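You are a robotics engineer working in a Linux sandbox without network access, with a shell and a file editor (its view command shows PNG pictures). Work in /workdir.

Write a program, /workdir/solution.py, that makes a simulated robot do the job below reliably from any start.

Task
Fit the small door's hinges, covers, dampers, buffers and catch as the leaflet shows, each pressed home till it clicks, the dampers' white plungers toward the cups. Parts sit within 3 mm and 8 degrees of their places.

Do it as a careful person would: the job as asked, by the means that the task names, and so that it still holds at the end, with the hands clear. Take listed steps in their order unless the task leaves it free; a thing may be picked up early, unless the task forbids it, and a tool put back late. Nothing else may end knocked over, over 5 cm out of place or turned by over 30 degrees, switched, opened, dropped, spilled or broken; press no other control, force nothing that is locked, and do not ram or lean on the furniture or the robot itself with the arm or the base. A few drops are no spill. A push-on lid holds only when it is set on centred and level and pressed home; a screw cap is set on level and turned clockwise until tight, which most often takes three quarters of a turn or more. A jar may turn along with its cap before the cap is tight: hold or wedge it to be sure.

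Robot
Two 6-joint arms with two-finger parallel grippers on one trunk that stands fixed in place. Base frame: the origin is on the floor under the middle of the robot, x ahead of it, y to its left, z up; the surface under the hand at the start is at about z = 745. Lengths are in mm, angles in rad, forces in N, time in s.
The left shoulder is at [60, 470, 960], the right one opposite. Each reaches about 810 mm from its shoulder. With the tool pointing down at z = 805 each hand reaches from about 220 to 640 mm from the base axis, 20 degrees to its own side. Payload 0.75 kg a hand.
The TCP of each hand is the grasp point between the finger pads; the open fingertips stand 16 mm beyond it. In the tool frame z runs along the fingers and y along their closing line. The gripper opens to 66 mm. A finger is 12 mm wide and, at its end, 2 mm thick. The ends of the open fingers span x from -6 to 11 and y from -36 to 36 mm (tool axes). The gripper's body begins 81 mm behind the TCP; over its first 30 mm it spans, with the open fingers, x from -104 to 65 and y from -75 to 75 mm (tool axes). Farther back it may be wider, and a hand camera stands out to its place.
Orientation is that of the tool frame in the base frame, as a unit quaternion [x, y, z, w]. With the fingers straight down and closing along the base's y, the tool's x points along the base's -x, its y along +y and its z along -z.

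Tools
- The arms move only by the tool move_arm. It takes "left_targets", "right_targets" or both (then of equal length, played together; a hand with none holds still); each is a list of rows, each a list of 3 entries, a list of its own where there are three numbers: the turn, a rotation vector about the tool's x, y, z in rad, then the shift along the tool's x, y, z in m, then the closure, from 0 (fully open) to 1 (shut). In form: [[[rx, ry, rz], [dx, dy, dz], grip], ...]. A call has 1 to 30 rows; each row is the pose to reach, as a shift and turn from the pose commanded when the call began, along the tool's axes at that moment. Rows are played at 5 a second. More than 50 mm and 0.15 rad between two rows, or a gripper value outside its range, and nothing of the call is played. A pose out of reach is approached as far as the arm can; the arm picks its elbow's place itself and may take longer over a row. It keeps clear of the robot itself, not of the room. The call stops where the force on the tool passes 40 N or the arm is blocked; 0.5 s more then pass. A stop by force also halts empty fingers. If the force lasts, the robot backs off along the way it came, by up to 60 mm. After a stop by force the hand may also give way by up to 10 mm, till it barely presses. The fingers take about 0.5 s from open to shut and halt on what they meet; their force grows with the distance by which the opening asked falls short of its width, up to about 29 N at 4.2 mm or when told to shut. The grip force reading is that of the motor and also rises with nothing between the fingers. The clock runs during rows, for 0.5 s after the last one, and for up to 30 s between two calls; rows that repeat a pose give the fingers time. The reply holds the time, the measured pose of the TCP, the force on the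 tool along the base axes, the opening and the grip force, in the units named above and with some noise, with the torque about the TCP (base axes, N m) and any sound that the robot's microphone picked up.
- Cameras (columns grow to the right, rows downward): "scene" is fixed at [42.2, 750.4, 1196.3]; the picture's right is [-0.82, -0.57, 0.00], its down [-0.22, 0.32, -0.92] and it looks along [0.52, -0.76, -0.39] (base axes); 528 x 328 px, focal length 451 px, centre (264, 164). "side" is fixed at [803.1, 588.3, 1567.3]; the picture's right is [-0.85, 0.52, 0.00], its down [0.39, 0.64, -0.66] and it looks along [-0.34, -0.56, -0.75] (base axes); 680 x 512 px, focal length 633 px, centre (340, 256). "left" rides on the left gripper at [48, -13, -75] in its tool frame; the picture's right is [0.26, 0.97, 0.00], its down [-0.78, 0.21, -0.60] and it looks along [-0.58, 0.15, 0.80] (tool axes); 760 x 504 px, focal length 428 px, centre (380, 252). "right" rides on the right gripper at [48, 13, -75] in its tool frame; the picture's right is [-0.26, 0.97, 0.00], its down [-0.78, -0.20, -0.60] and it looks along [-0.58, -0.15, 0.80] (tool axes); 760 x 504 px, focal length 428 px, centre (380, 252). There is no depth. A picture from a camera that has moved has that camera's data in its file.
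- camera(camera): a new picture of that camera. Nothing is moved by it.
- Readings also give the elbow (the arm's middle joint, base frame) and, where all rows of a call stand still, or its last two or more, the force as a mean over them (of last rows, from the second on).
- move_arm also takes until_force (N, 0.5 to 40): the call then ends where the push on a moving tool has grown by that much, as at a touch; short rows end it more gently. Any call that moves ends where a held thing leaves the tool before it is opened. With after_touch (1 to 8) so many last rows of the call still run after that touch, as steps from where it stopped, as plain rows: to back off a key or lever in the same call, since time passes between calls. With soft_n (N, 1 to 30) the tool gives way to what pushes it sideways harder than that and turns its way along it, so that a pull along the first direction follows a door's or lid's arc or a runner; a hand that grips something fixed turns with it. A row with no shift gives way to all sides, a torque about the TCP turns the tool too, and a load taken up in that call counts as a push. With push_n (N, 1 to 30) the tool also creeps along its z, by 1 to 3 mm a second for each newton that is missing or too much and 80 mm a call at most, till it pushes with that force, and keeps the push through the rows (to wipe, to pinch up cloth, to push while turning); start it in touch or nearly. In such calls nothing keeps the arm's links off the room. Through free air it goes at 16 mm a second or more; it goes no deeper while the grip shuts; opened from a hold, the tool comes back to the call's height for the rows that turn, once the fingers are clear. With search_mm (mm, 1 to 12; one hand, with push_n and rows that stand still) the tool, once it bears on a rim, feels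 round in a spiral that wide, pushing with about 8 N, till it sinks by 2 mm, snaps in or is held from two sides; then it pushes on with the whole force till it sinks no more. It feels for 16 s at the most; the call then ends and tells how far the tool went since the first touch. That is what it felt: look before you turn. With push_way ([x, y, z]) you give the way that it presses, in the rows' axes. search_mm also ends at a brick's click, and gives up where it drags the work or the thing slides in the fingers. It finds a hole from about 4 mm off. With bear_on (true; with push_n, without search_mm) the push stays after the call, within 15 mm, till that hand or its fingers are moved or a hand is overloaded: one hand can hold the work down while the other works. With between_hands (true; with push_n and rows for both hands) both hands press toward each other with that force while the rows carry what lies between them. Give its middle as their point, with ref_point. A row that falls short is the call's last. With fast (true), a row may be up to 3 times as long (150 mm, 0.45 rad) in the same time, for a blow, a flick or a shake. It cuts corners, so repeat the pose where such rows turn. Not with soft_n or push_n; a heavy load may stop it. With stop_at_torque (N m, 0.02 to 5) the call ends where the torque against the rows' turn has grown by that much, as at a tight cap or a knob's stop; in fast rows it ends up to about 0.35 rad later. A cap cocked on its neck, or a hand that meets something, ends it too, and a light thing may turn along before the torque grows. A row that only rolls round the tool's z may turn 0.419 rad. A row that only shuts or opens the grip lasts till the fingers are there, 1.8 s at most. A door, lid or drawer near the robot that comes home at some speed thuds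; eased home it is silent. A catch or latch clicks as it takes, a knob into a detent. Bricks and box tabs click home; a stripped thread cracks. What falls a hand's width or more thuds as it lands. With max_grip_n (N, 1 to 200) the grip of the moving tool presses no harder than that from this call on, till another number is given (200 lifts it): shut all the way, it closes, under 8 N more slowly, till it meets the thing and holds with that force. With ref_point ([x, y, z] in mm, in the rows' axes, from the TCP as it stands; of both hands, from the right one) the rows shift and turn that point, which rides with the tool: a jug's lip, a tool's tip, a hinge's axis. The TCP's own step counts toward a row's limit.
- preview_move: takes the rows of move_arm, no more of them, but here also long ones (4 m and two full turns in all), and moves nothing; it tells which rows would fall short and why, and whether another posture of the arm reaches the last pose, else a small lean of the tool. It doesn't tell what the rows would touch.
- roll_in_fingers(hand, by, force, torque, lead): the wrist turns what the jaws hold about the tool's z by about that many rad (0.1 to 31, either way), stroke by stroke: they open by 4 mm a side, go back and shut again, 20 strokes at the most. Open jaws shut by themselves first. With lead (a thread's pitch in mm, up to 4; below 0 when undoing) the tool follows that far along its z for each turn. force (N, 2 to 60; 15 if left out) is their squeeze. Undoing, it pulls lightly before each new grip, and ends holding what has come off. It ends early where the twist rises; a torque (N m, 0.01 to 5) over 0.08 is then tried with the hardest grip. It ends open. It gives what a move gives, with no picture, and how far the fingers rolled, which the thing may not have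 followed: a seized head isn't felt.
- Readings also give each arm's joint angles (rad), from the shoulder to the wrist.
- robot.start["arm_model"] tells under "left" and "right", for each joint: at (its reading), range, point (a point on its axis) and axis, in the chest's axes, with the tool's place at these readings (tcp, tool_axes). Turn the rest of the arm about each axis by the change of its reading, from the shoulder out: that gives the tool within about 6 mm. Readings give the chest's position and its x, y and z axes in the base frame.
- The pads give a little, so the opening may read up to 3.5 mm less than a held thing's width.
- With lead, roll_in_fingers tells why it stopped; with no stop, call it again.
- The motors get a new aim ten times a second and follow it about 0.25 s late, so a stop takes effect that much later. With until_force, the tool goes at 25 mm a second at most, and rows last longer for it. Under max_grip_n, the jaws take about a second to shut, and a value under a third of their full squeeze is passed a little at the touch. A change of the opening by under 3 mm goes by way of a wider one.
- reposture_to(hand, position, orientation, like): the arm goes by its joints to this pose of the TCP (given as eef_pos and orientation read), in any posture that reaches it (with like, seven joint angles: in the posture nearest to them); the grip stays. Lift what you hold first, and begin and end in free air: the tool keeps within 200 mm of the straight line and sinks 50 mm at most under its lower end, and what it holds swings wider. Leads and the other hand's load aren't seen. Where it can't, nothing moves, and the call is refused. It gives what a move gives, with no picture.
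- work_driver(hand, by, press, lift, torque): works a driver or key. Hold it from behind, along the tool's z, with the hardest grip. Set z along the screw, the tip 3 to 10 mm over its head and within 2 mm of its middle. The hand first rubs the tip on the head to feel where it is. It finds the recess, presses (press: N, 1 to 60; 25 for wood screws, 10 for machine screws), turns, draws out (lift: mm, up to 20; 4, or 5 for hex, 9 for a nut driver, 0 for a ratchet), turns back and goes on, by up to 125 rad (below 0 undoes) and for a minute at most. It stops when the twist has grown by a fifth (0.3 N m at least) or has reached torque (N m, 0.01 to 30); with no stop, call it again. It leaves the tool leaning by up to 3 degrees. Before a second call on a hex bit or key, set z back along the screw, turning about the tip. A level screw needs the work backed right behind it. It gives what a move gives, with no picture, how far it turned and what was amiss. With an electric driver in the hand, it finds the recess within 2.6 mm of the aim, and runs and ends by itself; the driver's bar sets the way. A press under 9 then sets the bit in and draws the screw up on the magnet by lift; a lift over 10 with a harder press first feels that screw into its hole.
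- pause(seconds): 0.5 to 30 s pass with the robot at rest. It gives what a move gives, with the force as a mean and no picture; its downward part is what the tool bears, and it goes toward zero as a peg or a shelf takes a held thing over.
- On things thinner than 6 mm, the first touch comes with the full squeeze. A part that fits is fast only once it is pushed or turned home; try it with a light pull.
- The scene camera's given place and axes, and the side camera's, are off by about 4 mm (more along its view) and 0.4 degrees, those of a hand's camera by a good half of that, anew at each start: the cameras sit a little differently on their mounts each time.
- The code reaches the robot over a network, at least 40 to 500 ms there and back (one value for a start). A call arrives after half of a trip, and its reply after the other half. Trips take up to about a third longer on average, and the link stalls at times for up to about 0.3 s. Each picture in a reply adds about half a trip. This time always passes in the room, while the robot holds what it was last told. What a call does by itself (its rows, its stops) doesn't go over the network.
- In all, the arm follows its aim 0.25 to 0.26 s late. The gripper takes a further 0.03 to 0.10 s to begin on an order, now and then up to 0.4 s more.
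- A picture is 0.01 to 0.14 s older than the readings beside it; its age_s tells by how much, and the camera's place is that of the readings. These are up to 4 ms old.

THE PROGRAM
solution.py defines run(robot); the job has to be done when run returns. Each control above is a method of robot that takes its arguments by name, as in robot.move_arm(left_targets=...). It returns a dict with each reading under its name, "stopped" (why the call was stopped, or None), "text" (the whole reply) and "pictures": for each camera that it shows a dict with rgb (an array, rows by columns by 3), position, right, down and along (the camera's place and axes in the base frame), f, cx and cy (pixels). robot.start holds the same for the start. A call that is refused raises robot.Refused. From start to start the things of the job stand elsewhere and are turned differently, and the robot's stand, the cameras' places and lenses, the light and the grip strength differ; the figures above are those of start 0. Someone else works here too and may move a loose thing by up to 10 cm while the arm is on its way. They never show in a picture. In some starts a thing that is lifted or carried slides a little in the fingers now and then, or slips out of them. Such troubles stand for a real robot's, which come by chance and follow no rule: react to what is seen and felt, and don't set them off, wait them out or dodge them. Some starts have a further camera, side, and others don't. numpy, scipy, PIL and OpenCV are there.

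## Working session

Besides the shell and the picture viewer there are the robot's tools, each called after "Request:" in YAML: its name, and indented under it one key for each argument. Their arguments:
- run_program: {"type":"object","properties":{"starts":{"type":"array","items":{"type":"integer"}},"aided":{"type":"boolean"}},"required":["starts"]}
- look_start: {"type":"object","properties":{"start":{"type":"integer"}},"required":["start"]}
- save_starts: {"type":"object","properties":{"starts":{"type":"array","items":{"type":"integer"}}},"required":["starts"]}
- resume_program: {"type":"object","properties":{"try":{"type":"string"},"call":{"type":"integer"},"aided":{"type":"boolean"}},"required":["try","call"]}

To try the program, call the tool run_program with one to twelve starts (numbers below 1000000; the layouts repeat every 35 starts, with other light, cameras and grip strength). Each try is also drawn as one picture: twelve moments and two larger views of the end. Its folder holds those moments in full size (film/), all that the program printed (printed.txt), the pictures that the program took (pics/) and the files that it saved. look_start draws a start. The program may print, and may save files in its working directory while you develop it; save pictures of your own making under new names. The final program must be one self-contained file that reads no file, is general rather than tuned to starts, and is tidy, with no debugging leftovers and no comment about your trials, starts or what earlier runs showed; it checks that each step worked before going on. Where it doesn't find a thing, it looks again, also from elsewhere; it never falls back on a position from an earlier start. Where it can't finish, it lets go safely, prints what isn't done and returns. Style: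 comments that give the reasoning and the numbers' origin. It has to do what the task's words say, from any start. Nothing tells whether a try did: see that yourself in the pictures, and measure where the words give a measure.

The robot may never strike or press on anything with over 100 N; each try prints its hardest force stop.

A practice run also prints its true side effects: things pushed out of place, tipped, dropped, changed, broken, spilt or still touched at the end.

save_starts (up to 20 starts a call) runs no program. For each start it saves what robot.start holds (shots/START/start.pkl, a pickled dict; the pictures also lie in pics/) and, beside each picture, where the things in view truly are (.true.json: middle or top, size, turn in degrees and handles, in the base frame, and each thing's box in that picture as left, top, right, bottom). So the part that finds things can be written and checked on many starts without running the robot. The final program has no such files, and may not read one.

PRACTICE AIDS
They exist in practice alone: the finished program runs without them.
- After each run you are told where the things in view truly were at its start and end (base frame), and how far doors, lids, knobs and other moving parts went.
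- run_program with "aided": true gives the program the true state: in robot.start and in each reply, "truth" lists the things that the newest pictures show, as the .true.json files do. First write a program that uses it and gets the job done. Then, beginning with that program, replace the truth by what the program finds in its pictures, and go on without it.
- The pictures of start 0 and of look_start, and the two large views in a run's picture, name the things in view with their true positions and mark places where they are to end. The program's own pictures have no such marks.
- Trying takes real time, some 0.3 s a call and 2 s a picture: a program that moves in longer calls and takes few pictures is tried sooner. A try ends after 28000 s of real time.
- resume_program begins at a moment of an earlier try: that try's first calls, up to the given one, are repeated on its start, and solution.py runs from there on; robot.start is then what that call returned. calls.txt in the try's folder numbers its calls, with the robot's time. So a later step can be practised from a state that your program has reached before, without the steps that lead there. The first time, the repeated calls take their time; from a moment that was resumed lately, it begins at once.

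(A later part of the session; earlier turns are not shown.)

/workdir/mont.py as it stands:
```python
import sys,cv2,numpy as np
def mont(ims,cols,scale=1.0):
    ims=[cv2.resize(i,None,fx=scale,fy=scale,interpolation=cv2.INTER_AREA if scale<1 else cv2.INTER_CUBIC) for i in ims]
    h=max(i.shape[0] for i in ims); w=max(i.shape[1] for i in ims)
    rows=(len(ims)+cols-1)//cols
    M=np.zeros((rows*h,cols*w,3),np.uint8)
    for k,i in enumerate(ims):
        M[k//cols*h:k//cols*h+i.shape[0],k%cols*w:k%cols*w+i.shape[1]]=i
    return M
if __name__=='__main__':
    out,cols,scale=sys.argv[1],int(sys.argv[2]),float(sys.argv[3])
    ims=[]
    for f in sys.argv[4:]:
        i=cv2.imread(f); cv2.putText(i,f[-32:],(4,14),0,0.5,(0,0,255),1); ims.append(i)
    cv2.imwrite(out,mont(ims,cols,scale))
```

View /workdir/v/a.png

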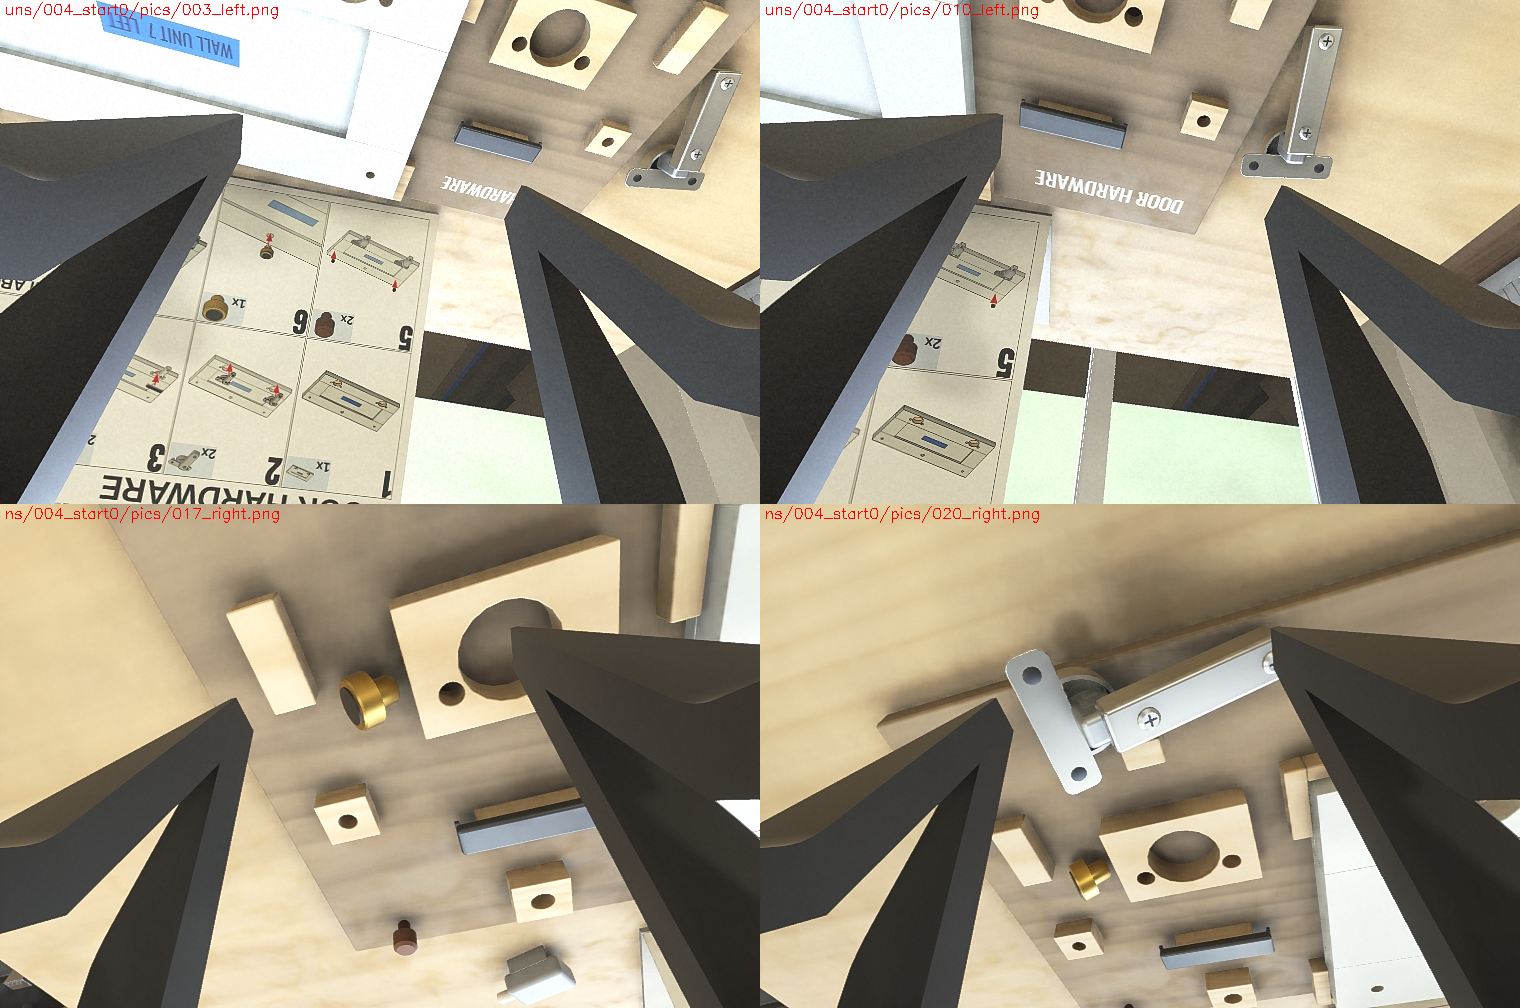

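View /workdir/v/b.png

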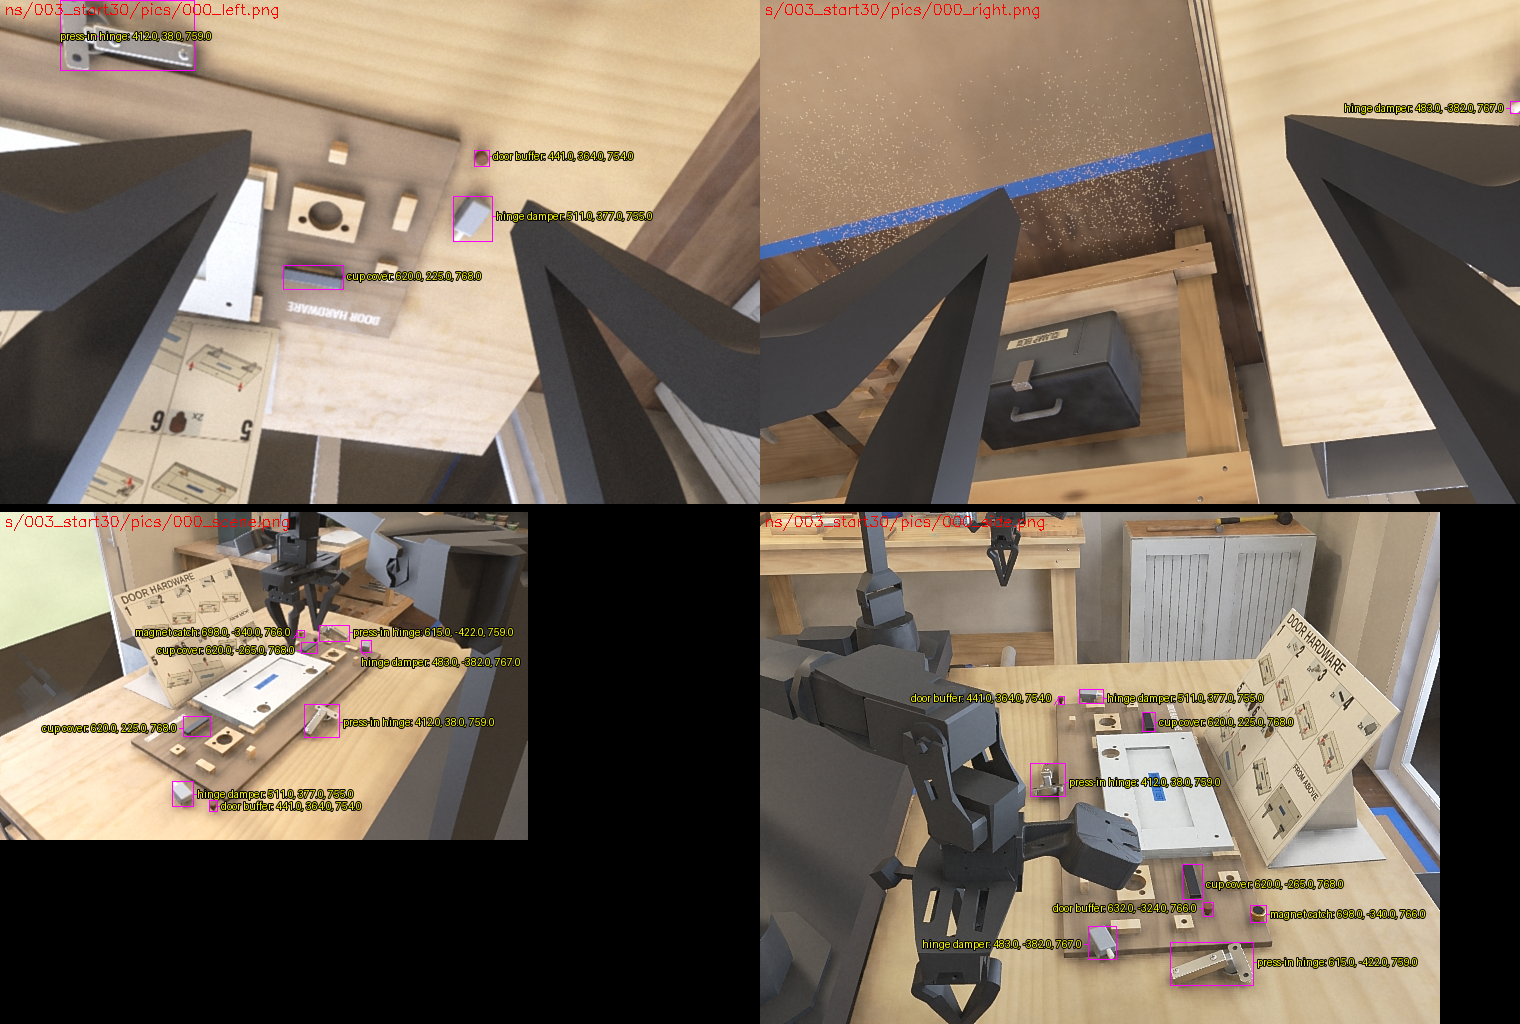

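```bash
mkdir -p /workdir/dev; cd /workdir
cat > dev/kin.py <<'E'
import numpy as np
from scipy.spatial.transform import Rotation as Ro
def rot(v): return Ro.from_rotvec(v).as_matrix()
def rvec(R): return Ro.from_matrix(R).as_rotvec()
def T_(R=np.eye(3),p=(0,0,0)):
    T=np.eye(4); T[:3,:3]=R; T[:3,3]=p; return T
def inv(T):
    return T_(T[:3,:3].T,-T[:3,:3].T@T[:3,3])
def Rx(d): return rot([np.radians(d),0,0])
def Ry(d): return rot([0,np.radians(d),0])
def Rz(d): return rot([0,0,np.radians(d)])
DOWN=np.diag([-1.,1,-1])
SH={'left':np.array([60,470,960.]),'right':np.array([60,-470,960.])}
L1,L2,L3,OFF=305.94,300.,200.,0.1974
def ik(h,T):
    """right-arm convention angles (left mirrored)"""
    s=-1 if h=='left' else 1
    w=T[:3,3]-L3*T[:3,2]-SH[h]
    az=np.arctan2(w[1],w[0]); r=np.hypot(w[0],w[1]); d=np.linalg.norm(w)
    if d>L1+L2: return None
    e=np.arccos((d*d-L1*L1-L2*L2)/(2*L1*L2))
    a=np.arctan2(r,w[2])-np.arctan2(L2*np.sin(e),L1+L2*np.cos(e))
    M=(rot([0,0,az])@rot([0,a+e,0])).T@T[:3,:3]
    q6=np.arccos(np.clip(M[2,2],-1,1)); q5=np.arctan2(M[1,2],M[0,2]); q7=np.arctan2(M[2,1],-M[2,0])
    return np.array([s*az,a-OFF,0,e+OFF,s*q5,q6,s*q7]),d
def fk(h,q):
    s=-1 if h=='left' else 1
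    R1=rot([0,0,s*q[0]]); p=SH[h]+R1@rot([0,q[1]+OFF,0])@[0,0,L1]
    R=R1@rot([0,q[1]+q[3],0]); p=p+R@[0,0,L2]
    R=R@rot([0,0,s*q[4]])@rot([0,q[5],0])@rot([0,0,s*q[6]])
    return T_(R,p+R@[0,0,L3])
def tool(r,h): return T_(Ro.from_quat(r[h+'_orientation']).as_matrix(),r[h+'_eef_pos'])
def camT(p):
    R=np.array([p['right'],p['down'],p['along']],float).T
    U,_,V=np.linalg.svd(R); return T_(U@V,p['position'])
E
python3 -c "
import sys; sys.path.insert(0,'dev')
from kin import *
import pickle
np.set_printoptions(precision=4,suppress=True,linewidth=150)
X={'left':[],'right':[]}
for s in range(35):
  d=pickle.load(open(f'shots/{s}/start.pkl','rb'))
  for h in SH:
    T=tool(d,h); q=np.array(d['arm_model'][h]['at'])
    if s<3: print(ik(h,T)[0]-q, fk(h,q)[:3,3]-T[:3,3])
    C=inv(T_(np.array(d['arm_model'][h]['tool_axes']).T,T[:3,3]))@camT(d['pictures'][h]); X[h].append(C)
for h in X: print(np.mean(X[h],0),np.std(X[h],0)[:3])
"; python3 mont.py v/a.png 5 0.5 shots/{7,8,9,10,11,12,13,14,15,16,17,18,19,20,21,22,23,24,25,26,27,28,29,31,32}/pics/000_left.png
```

```text
[-0.0004 -0.0009  0.      0.0002 -0.      0.0004  0.0011] [ 0.0342 -0.2441 -0.2804]
[-0.0002 -0.0025  0.      0.0023  0.0003 -0.0013  0.0007] [ 0.13    0.265  -0.5281]
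[ 0.     -0.0009  0.      0.0008 -0.0008  0.0004  0.    ] [ 0.0938 -0.3514 -0.1174]
[ 0.0007 -0.0018  0.      0.0016 -0.0016 -0.0006  0.0018] [ 0.1737  0.2396 -0.3568]
[-0.0004 -0.0018  0.      0.0009 -0.0003 -0.0003  0.0002] [ 0.1151 -0.292  -0.4628]
[-0.0009 -0.0016  0.      0.0016  0.0003 -0.0011 -0.    ] [-0.176   0.3659 -0.2763]
[[  0.2562  -0.7756  -0.5769  47.8589]
 [  0.9667   0.2056   0.1528 -12.3232]
 [  0.0001  -0.5968   0.8024 -74.7685]
 [  0.       0.       0.       1.    ]] [[0.0008 0.0005 0.0006 0.6255]
 [0.0002 0.0008 0.0008 0.8213]
 [0.0009 0.0005 0.0004 0.1579]]
[[ -0.2558  -0.7757  -0.577   47.4237]
 [  0.9667  -0.2052  -0.1527  12.9167]
 [  0.      -0.5968   0.8024 -75.4267]
 [  0.       0.       0.       1.    ]] [[0.0008 0.0005 0.0006 0.8897]
 [0.0002 0.0008 0.0008 0.7857]
 [0.0007 0.0007 0.0005 0.2266]]
```

View /workdir/v/a.png

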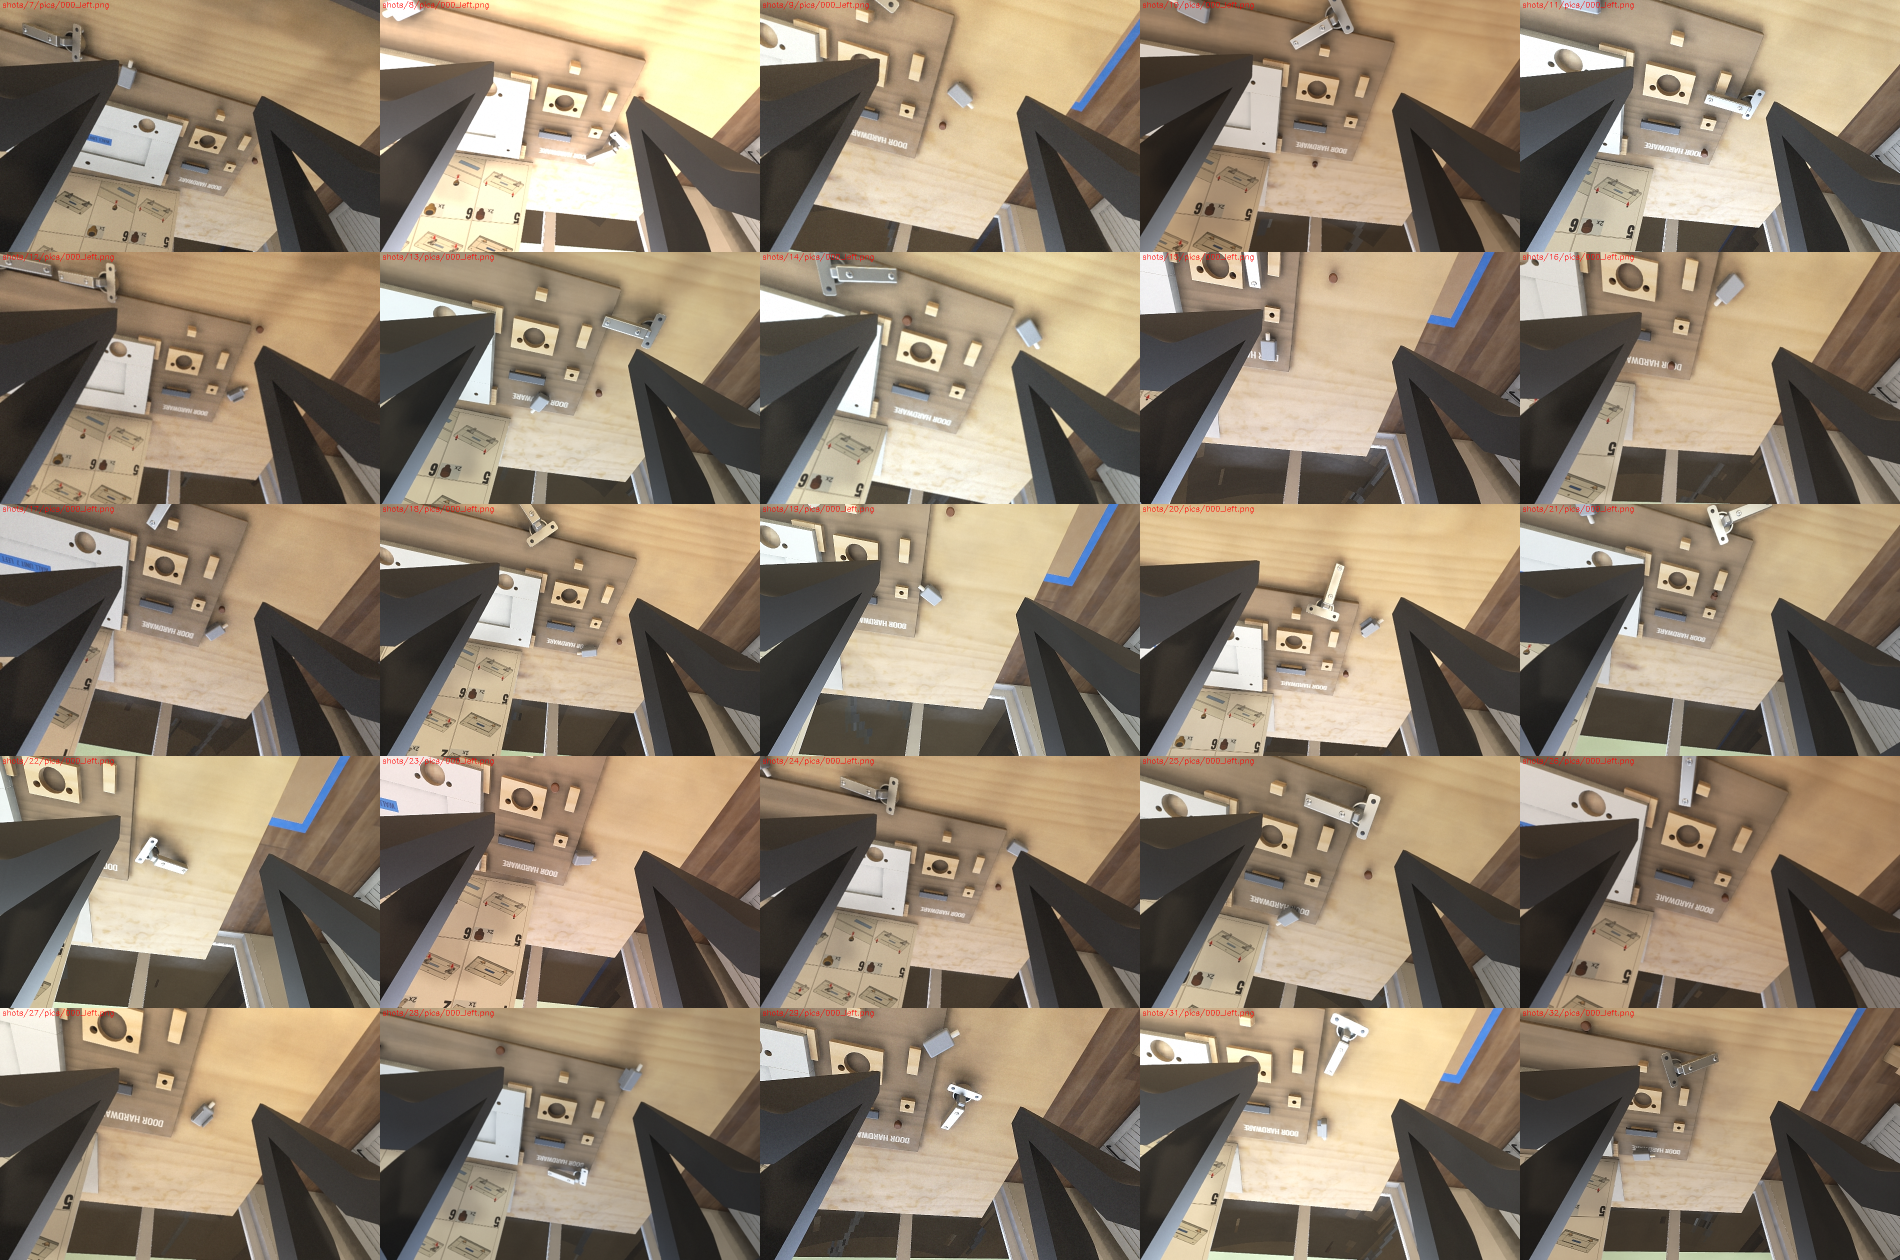

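```bash
cd /workdir; cat > dev/ex.py <<'E'
import pickle,time
from kin import *
np.set_printoptions(precision=2,suppress=True,linewidth=150)
CAM={'left':T_(np.array([[.2562,-.7756,-.5769],[.9667,.2056,.1528],[0,-.5968,.8024]]),[47.7,-12.6,-75.1]),
     'right':T_(np.array([[-.2562,-.7756,-.5769],[.9667,-.2056,-.1528],[0,-.5968,.8024]]),[47.7,12.6,-75.1])}
def ori(az,lean,roll=0):
    return Rz(az)@Ry(-lean)@DOWN@Rz(roll)
class Ex:
    def __init__(s,robot):
        s.robot=robot; s.r=robot.start; s.cmd={h:tool(s.r,h) for h in SH}; s.g={h:0. for h in SH}; s.n=0
    def go(s,h,T,g=None,step=35,hold=1,**kw):
        if g is not None: s.g[h]=g
        if ik(h,T) is None or ik(h,T)[1]>600: print('unreachable',T[:3,3]); return False
        D=inv(s.cmd[h])@T; rv=rvec(D[:3,:3]); d=D[:3,3]
        n=int(max(np.linalg.norm(d)/step,np.linalg.norm(rv)/0.13))+1
        rows=[[list(rv*(i+1)/n),list(d*(i+1)/n/1000),s.g[h]] for i in range(n)]
        rows+=[rows[-1]]*hold
        s.r=s.robot.move_arm(**{h+'_targets':rows},**kw)
        s.cmd[h]=T.copy()
        M=tool(s.r,h)
        if s.r['stopped'] or 'reach' in s.r['text']: print('!!',s.r['stopped'],[l for l in s.r['text'].split('\n') if 'reach' in l]); s.cmd[h]=M
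        print(h,'t',s.r['time_s'],'err',M[:3,3]-T[:3,3],np.degrees(rvec(M[:3,:3]@T[:3,:3].T)),'F',s.r[h+'_force'])
        return True
    def pic(s,h,label=''):
        r=s.robot.camera(camera=h); s.n+=1
        pickle.dump(dict(r=r,h=h,label=label),open(f'p{s.n:03d}.pkl','wb'))
        return r
    def see(s,h,target,az,lean,dist,roll=0,row=120):
        """put target at picture row, dist from the camera"""
        R=ori(az,lean,roll); C=CAM[h]
        v=C[:3,:3]@np.array([0,(row-252)/428.,1]); v=C[:3,3]+dist*v/np.linalg.norm(v)
        T=T_(R,np.array(target,float)-R@v)
        if s.go(h,T): s.pic(h)
E
cat > solution.py <<'E'
import sys; sys.path.insert(0,'/workdir/dev')
from ex import *
def run(robot):
    e=Ex(robot)
    e.go('left',T_(ori(0,0),[330,420,1000]))
    h='right'
    for t,az,lean,d,roll in [([600,-70,776],30,10,380,0),([530,-185,776],30,10,200,0),([560,-300,776],10,0,330,0),([530,-315,770],10,0,200,0),([530,-315,770],10,25,200,-40),
        ([530,-315,770],10,25,200,50),([650,-340,770],10,20,200,0),([620,-315,770],10,20,160,40),([620,-315,770],10,45,170,0),([670,-230,776],20,30,200,0),([670,-70,776],33,45,220,0),
        ([444,-304,770],0,0,170,0),([444,-304,770],0,0,170,80),([444,-304,770],0,0,170,-80),([444,-304,770],0,0,170,150),([444,-304,770],0,40,190,0),([444,-304,770],70,40,190,0),([444,-304,770],-60,35,190,0),
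        ([539,-366,766],0,10,160,0),([539,-366,766],0,10,160,-80),([689,-393,766],5,35,160,0),([777,-327,755],10,50,190,0),([777,-327,755],10,50,250,0)]:
        e.see(h,t,az,lean,d,roll)
    e.go(h,T_(ori(25,50),[600,-160,940]));e.pic(h)
    e.go(h,T_(ori(20,20),[520,-200,950]));e.pic(h)
    e.go(h,T_(ori(0,0),[330,-420,1000]))
    h='left'
    for t,az,lean,d,roll in [([600,0,776],-30,10,380,0),([530,45,776],-35,20,200,0),([560,180,776],-20,0,330,0),([530,175,770],-25,10,200,0),([530,175,770],-25,25,200,-50),
        ([620,175,770],-25,30,170,0),([670,90,776],-30,40,200,0),([576,314,759],-10,10,170,0),([576,314,759],-10,10,170,80),([576,314,759],-10,10,170,-80),([576,314,759],-10,45,180,0),([576,314,759],-70,45,180,0),([576,314,759],30,45,180,0),
        ([431,267,767],0,0,150,0),([431,267,767],0,0,150,80),([431,267,767],0,0,150,-80),([431,267,767],0,0,150,-150),([431,267,767],0,45,170,0),([431,267,767],-65,45,170,0),([431,267,767],27,45,170,0),([463,213,766],-25,45,150,0)]:
        e.see(h,t,az,lean,d,roll)
    e.go(h,T_(ori(-25,20),[520,100,950]));e.pic(h)
    # look at the other gripper
    e.go('left',T_(ori(0,0),[420,130,930]))
    for roll in (0,90,-90):
        e.go('left',T_(ori(0,0,roll),[420,130,930]))
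        e.see('right',[420,130,975],60,50,330,0,170)
    e.go('left',T_(ori(0,0,0),[420,130,930]),g=1,hold=4)
    e.see('right',[420,130,940],60,50,220,0,170); e.pic('left')
    e.go('left',T_(ori(0,0,90),[420,130,930]))
    e.pic('right');e.pic('left')
    for g in (.8,.6,.3,0):
        e.go('left',T_(ori(0,0,90),[420,130,930]),g=g,hold=4); e.pic('left');e.pic('right');print(e.r['left_opening'])
E
```

```text
(no output)
```

Request:
run_program:
  starts: [0]

```text
start 0: the program ran to its end; ended at 153 s after 123 calls; force stops 0; side effects: none; picture: runs/005_start0/film.png
truly, at the start (base frame, mm): press-in hinge middle [576.0, 314.0, 759.0], turned -77.0 degrees; press-in hinge middle [444.0, -304.0, 770.0], turned -179.0 degrees; cup cover middle [620.0, 175.0, 768.0], turned -90.0 degrees; cup cover middle [620.0, -315.0, 768.0], turned -90.0 degrees; hinge damper middle [431.0, 267.0, 767.0], turned 117.0 degrees; hinge damper middle [777.0, -327.0, 755.0], turned -155.0 degrees; door buffer middle [463.0, 213.0, 766.0], turned -119.0 degrees; door buffer middle [689.0, -393.0, 766.0], turned 123.0 degrees; magnet catch middle [539.0, -366.0, 766.0], turned -172.0 degrees; door jig board middle [570.0, -70.0, 763.0], turned -90.0 degrees; small cabinet door middle [603.0, -70.0, 766.0], turned -90.0 degrees
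truly, at the end (base frame, mm): press-in hinge middle [576.0, 314.0, 759.0], turned -77.0 degrees; press-in hinge middle [444.0, -304.0, 770.0], turned -179.0 degrees; cup cover middle [620.0, 175.0, 768.0], turned -90.0 degrees; cup cover middle [620.0, -315.0, 768.0], turned -90.0 degrees; hinge damper middle [431.0, 267.0, 767.0], turned 117.0 degrees; hinge damper middle [777.0, -327.0, 755.0], turned -155.0 degrees; door buffer middle [463.0, 213.0, 766.0], turned -119.0 degrees; door buffer middle [689.0, -393.0, 766.0], turned 123.0 degrees; magnet catch middle [539.0, -366.0, 766.0], turned -172.0 degrees; door jig board middle [570.0, -70.0, 763.0], turned -90.0 degrees; small cabinet door middle [603.0, -70.0, 766.0], turned -90.0 degrees
[ -4.06  -2.8  -15.51] [ 0.13  1.69 -0.37] F [0.3, -1.4, -1.2]
left t 80.1 err [ -5.86  -0.82 -14.61] [0.17 1.66 0.31] F [-1.0, 0.1, -1.0]
left t 85.4 err [-2.69  1.11 -5.47] [-0.19  0.8  -0.03] F [-3.2, 2.0, 0.3]
left t 88.6 err [-1.53 -2.65 -8.33] [-0.19  1.26 -0.07] F [2.5, -1.4, -1.6]
!! None ['left hand out of reach, approached as far as the arm can: row 2 (row 2: joint 4, 6 at its end (1 is at the shoulder); short by 7.0 mm and 0.105 rad)']
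left t 89.7 err [-42.41 -54.09  -7.83] [ 1.44 -0.01 52.79] F [1.7, -0.8, -1.6]
left t 91.9 err [ 1.99  4.81 10.87] [-0.57 -0.85  0.04] F [-2.9, 2.6, 1.1]
left t 94.4 err [-2.5   2.81 -1.7 ] [ 0.34  0.34 -0.23] F [-1.6, 0.5, -1.6]
left t 97.4 err [-1.47  3.14 -0.4 ] [0.22 0.26 0.14] F [-1.7, 0.4, -0.4]
left t 102.7 err [-1.49  3.83  0.9 ] [0.18 0.15 0.02] F [-0.7, 0.0, -0.9]
left t 105.5 err [0.28 5.07 1.8 ] [-0.19  0.17 -2.16] F [0.5, 0.3, -1.6]
left t 110.5 err [4.27 5.92 3.75] [-0.4  -0.43 -2.03] F [1.2, -2.2, -2.7]
!! None ['left hand out of reach, approached as far as the arm can: row 4 (row 4: joint 6 at its end (1 is at the shoulder); short by 6.0 mm and 0.087 rad)']
left t 112.0 err [-18.07 -35.54   5.05] [-0.2  -0.46 39.14] F [1.0, -1.3, -1.7]
left t 114.6 err [-0.42  5.14  3.95] [-0.22 -0.65 -0.13] F [-1.1, 2.0, 1.4]
left t 116.8 err [-0.57  0.97 -2.78] [-0.07  0.24 -0.05] F [2.5, -3.0, -2.1]
left t 119.7 err [-1.1  4.6  3.2] [ 0.04 -0.19 -0.09] F [-4.5, 3.7, -1.2]
left t 121.5 err [  0.5   2.8 -10.4] [ 0.8   0.46 -0.34] F [3.9, -3.7, -0.6]
left t 122.4 err [  0.3   2.9 -10.4] [ 0.8   0.46 -0.34] F [4.1, -3.4, -0.6]
right t 125.0 err [-1.36 -5.87  5.69] [-0.61 -0.77 -0.65] F [-0.9, -3.1, -0.6]
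left t 128.4 err [ -1.5   4.  -10. ] [0.89 0.73 0.16] F [3.0, -3.0, -1.6]
right t 129.4 err [-1.46 -4.67  7.39] [-0.43 -0.96 -0.51] F [-0.6, -1.4, -0.1]
left t 135.2 err [-2.   3.9 -8.9] [ 0.89  0.57 -0.32] F [2.0, -2.5, -0.6]
right t 136.2 err [-1.26 -3.67  8.29] [-0.22 -1.02 -0.53] F [-0.6, -0.9, 0.0]
left t 140.2 err [-2.2  3.9 -8.4] [0.8  0.46 0.23] F [1.6, -2.3, 0.5]
right t 141.8 err [-1.27 -5.2   7.  ] [-1.24 -1.9  -0.06] F [-2.7, -3.1, -1.1]
left t 145.3 err [-2.6  4.4 -7.5] [0.81 0.65 0.16] F [1.3, -1.0, -0.2]
left t 147.2 err [-2.2  4.1 -7.4] [0.65 0.49 0.16] F [2.4, -3.5, 0.3]
13.0
left t 149.1 err [-2.2  4.1 -7. ] [0.65 0.49 0.16] F [0.1, 0.0, -0.8]
26.1
left t 151.1 err [-2.1  4.1 -6.4] [0.65 0.49 0.16] F [-0.2, 1.2, -1.0]
46.1
left t 153.0 err [-2.   4.1 -6. ] [0.57 0.41 0.16] F [0.0, -0.6, -1.3]
66.1
```

```bash
cd /workdir; head -40 runs/005_start0/printed.txt | cut -c1-130; ls runs/005_start0/*.pkl | wc -l; cat > dev/pm.py <<'E'
import sys,pickle,cv2,glob
sys.path.insert(0,'/workdir')
from mont import mont
def load(run,n):
    d=pickle.load(open(glob.glob(f'/workdir/runs/{int(run):03d}_*/p{n:03d}.pkl')[0],'rb')); return d
if __name__=='__main__':
    out,cols,sc,run=sys.argv[1],int(sys.argv[2]),float(sys.argv[3]),sys.argv[4]
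    ims=[]
    for a in sys.argv[5:]:
        d=load(run,int(a)); i=d['r']['pictures'][d['h']]['rgb'][...,::-1].copy()
        cv2.putText(i,a+d['h'][0]+' '+d['label'],(4,22),0,0.8,(0,0,255),2); ims.append(i)
    cv2.imwrite(out,mont(ims,cols,sc))
E
python3 dev/pm.py v/a.png 5 0.5 5 $(seq 1 25)
```

```text
left t 2.0 err [ 1.7 -1.7 -2.1] [-0.34  0.69 -0.23] F [3.5, -0.9, 1.2]
right t 3.7 err [-2.7  -0.83  4.11] [ 0.23 -0.15 -0.22] F [-4.6, -3.9, -3.2]
right t 5.8 err [-1.64  1.06 -8.58] [-0.3  0.9 -0.1] F [3.3, 3.1, -1.0]
right t 7.7 err [ -1.     0.06 -17.07] [-0.07  2.06  0.44] F [-0.3, -0.2, -2.6]
right t 9.3 err [0.56 3.51 7.07] [ 0.86 -0.62  0.21] F [1.2, 0.5, 1.7]
right t 11.6 err [-0.89  2.98 -8.13] [ 0.32  1.44 -0.36] F [3.3, 2.2, -1.2]
right t 15.0 err [-3.16 -1.05 -2.58] [ 0.22  0.62 -0.13] F [-2.4, -1.9, -0.4]
right t 17.2 err [-3.23  2.77  1.77] [ 0.9   0.3  -0.05] F [-5.2, -0.4, 0.1]
right t 19.3 err [0.54 0.98 6.04] [ 0.86 -0.29 -0.13] F [-1.5, -0.3, 0.8]
right t 22.0 err [ -2.59   3.24 -12.55] [0.73 1.72 0.17] F [3.5, 1.4, -2.5]
!! None ["right hand out of reach, approached as far as the arm can: row 1 (row 1: the arm can't take that pose from this posture;
right t 23.3 err [-46.47 -65.13 -50.21] [  3.12 -10.63  -8.54] F [-0.3, -0.9, -0.8]
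right t 25.3 err [ 3.53 -0.28 20.53] [ 0.47 -1.79 -0.08] F [-4.5, -3.0, 0.4]
right t 27.9 err [5.56 3.88 2.45] [ 0.23 -1.26  0.46] F [4.4, 1.7, -0.9]
right t 30.9 err [ 3.35  0.72 10.85] [ 0.7  -1.48  0.39] F [-3.0, -1.7, -0.8]
right t 36.1 err [4.54 3.52 4.15] [ 0.34 -0.76 -0.14] F [2.0, 1.0, -0.5]
!! None ['right hand out of reach, approached as far as the arm can: row 17 (row 17: joint 6 at its end (1 is at the shoulder); sh
right t 40.2 err [ 2.44  1.48 14.85] [  0.73  -1.83 -11.47] F [-1.9, -0.5, 0.8]
!! None ['right hand out of reach, approached as far as the arm can: row 1 (row 1: joint 6 at its end (1 is at the shoulder); shor
right t 41.0 err [86.68  1.17 28.88] [  58.      8.79 -150.26] F [-2.7, -2.2, 0.1]
right t 45.5 err [ 0.14  3.18 -7.52] [-0.01  0.63  1.18] F [3.5, -0.1, -2.3]
!! None ['right hand out of reach, approached as far as the arm can: row 8 (row 8: joint 4, 6 at its end (1 is at the shoulder); s
right t 48.0 err [  0.26 -84.13 -13.49] [ 0.95 -2.4  80.88] F [1.1, -0.4, -2.6]
right t 49.9 err [-1.38  4.23 11.61] [-0.61 -1.71  0.41] F [-3.4, -0.3, 1.0]
!! None ['right hand out of reach, approached as far as the arm can: row 2 (row 2: joint 4 at its end (1 is at the shoulder); shor
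right t 50.9 err [-2.94  8.29 11.13] [ 13.05  -1.57 -71.51] F [-3.6, -0.4, 0.2]
right t 52.6 err [-1.43 -0.3  -1.97] [-0.48  0.61  0.63] F [-3.6, 0.4, 1.2]
right t 54.5 err [ 0.91 -4.02 -2.32] [-0.15  0.77 -0.04] F [-3.2, -2.0, 2.8]
right t 56.3 err [  2.52  -3.18 -18.35] [-0.29  4.21  0.43] F [4.3, 0.5, -2.7]
right t 58.8 err [ -1.5  -3.9 -28. ] [-1.73  2.16 -0.21] F [-0.5, -1.5, -2.1]
right t 60.6 err [ -0.1  -3.1 -24.5] [-1.73  1.57  0.11] F [0.6, 1.0, -3.3]
!! None ['right hand out of reach, approached as far as the arm can: row 6 (row 6: joint 4 at its end (1 is at the shoulder); shor
right t 62.5 err [ 87.2 100.4 -33.6] [-1.03 -9.18  9.07] F [3.1, 2.1, 0.6]
unreachable [ 483.6    44.27 1041.79]
left t 65.6 err [0.31 3.15 1.07] [0.14 0.18 0.41] F [-3.8, 3.7, 0.7]
left t 67.7 err [-1.42  0.24  1.23] [-0.02 -0.11 -0.28] F [-6.0, 3.3, -3.1]
left t 69.3 err [ -0.32   1.53 -12.18] [0.47 1.33 0.57] F [3.6, -2.3, 0.1]
left t 71.6 err [ -0.52   1.01 -10.28] [0.49 1.41 0.09] F [4.0, -3.2, -0.8]
left t 73.8 err [-3.28 -0.67  1.04] [0.07 0.32 0.01] F [-3.3, 1.6, -0.1]
left t 75.0 err [-1.74  2.88 -0.57] [0.01 0.58 0.23] F [-3.6, 2.5, 1.5]
61
```

View /workdir/v/a.png

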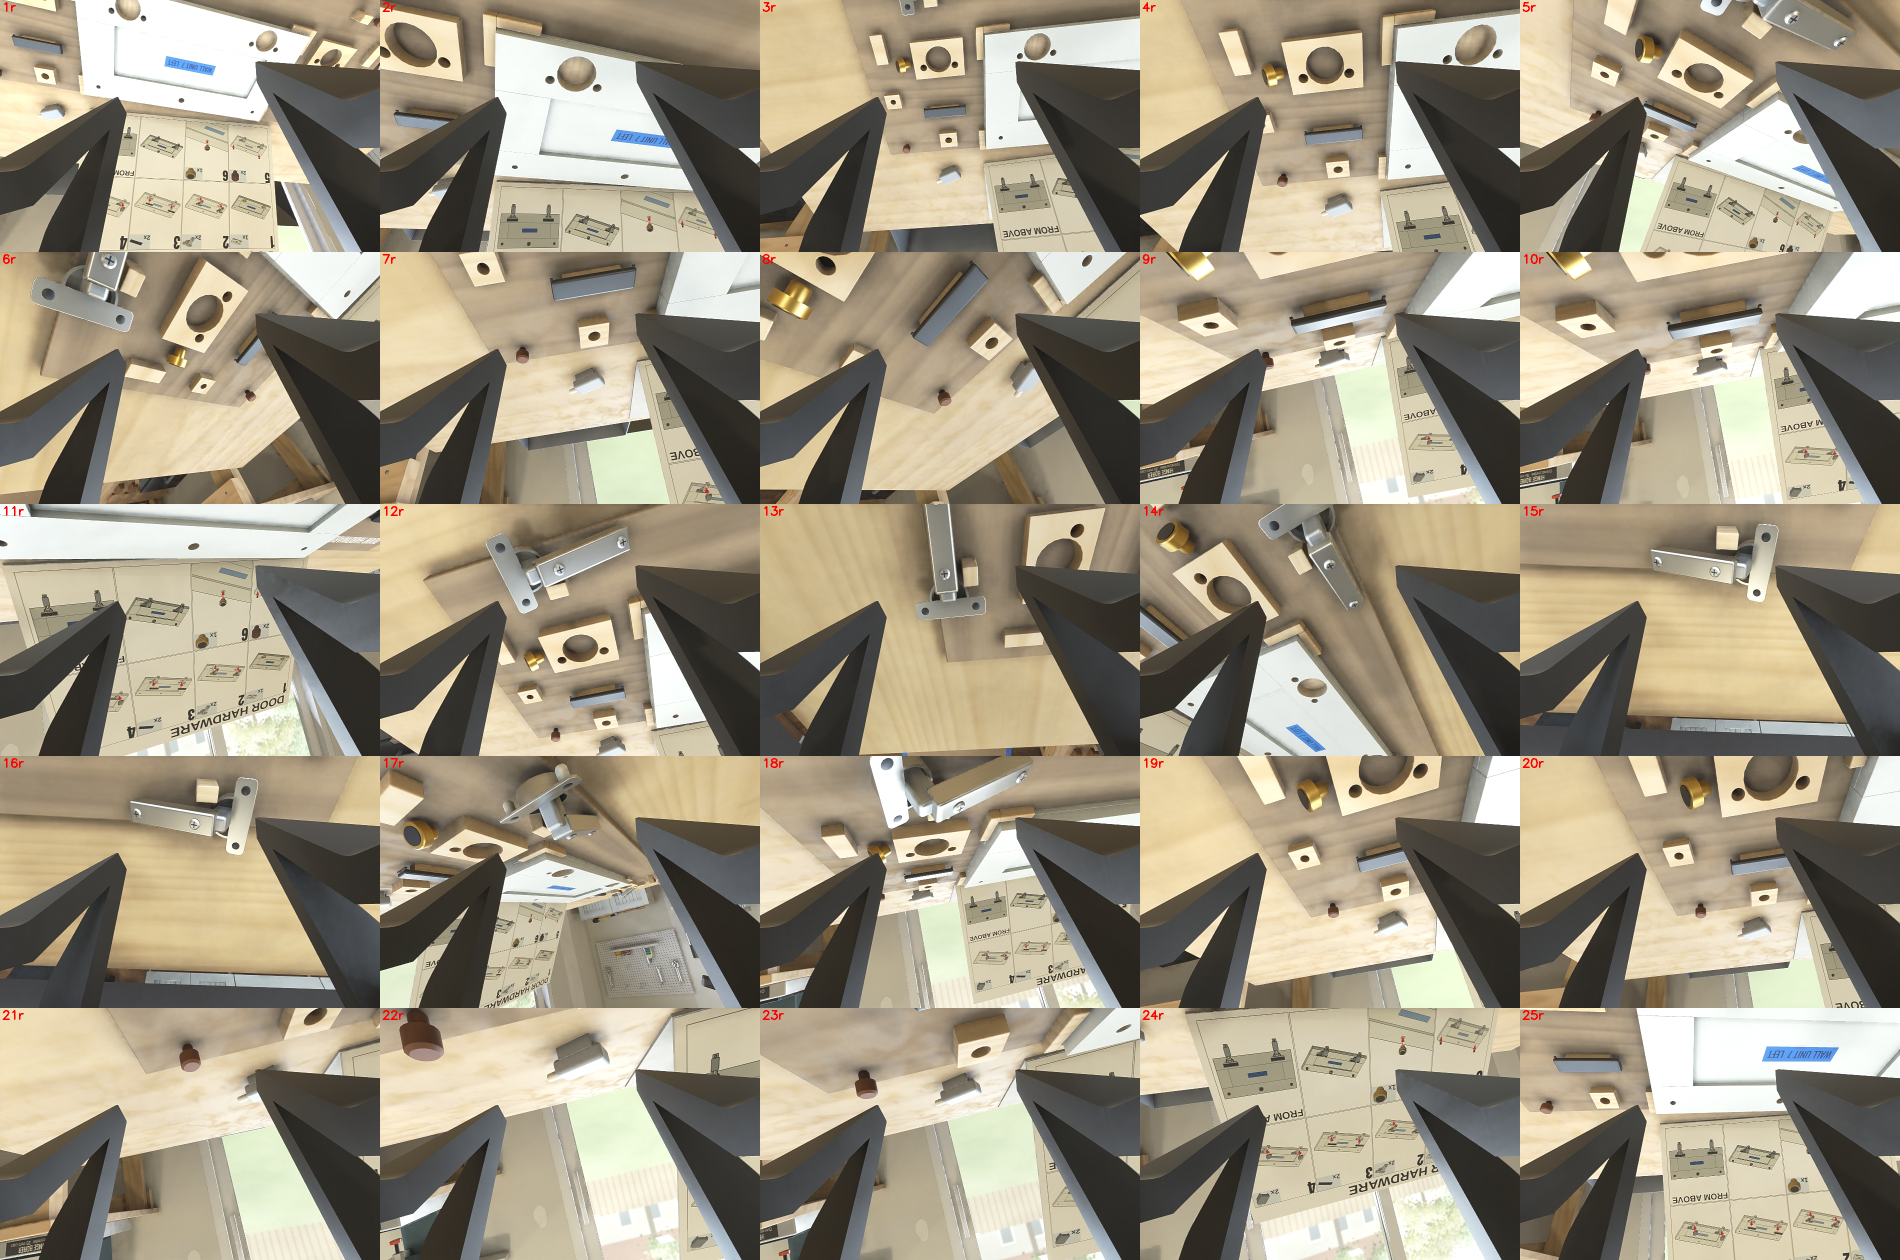

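```bash
cd /workdir; python3 dev/pm.py v/a.png 5 0.5 5 $(seq 26 45); python3 dev/pm.py v/b.png 3 0.8 5 47 48 49 50 51 52 53 54 55
```

```text
(no output)
```

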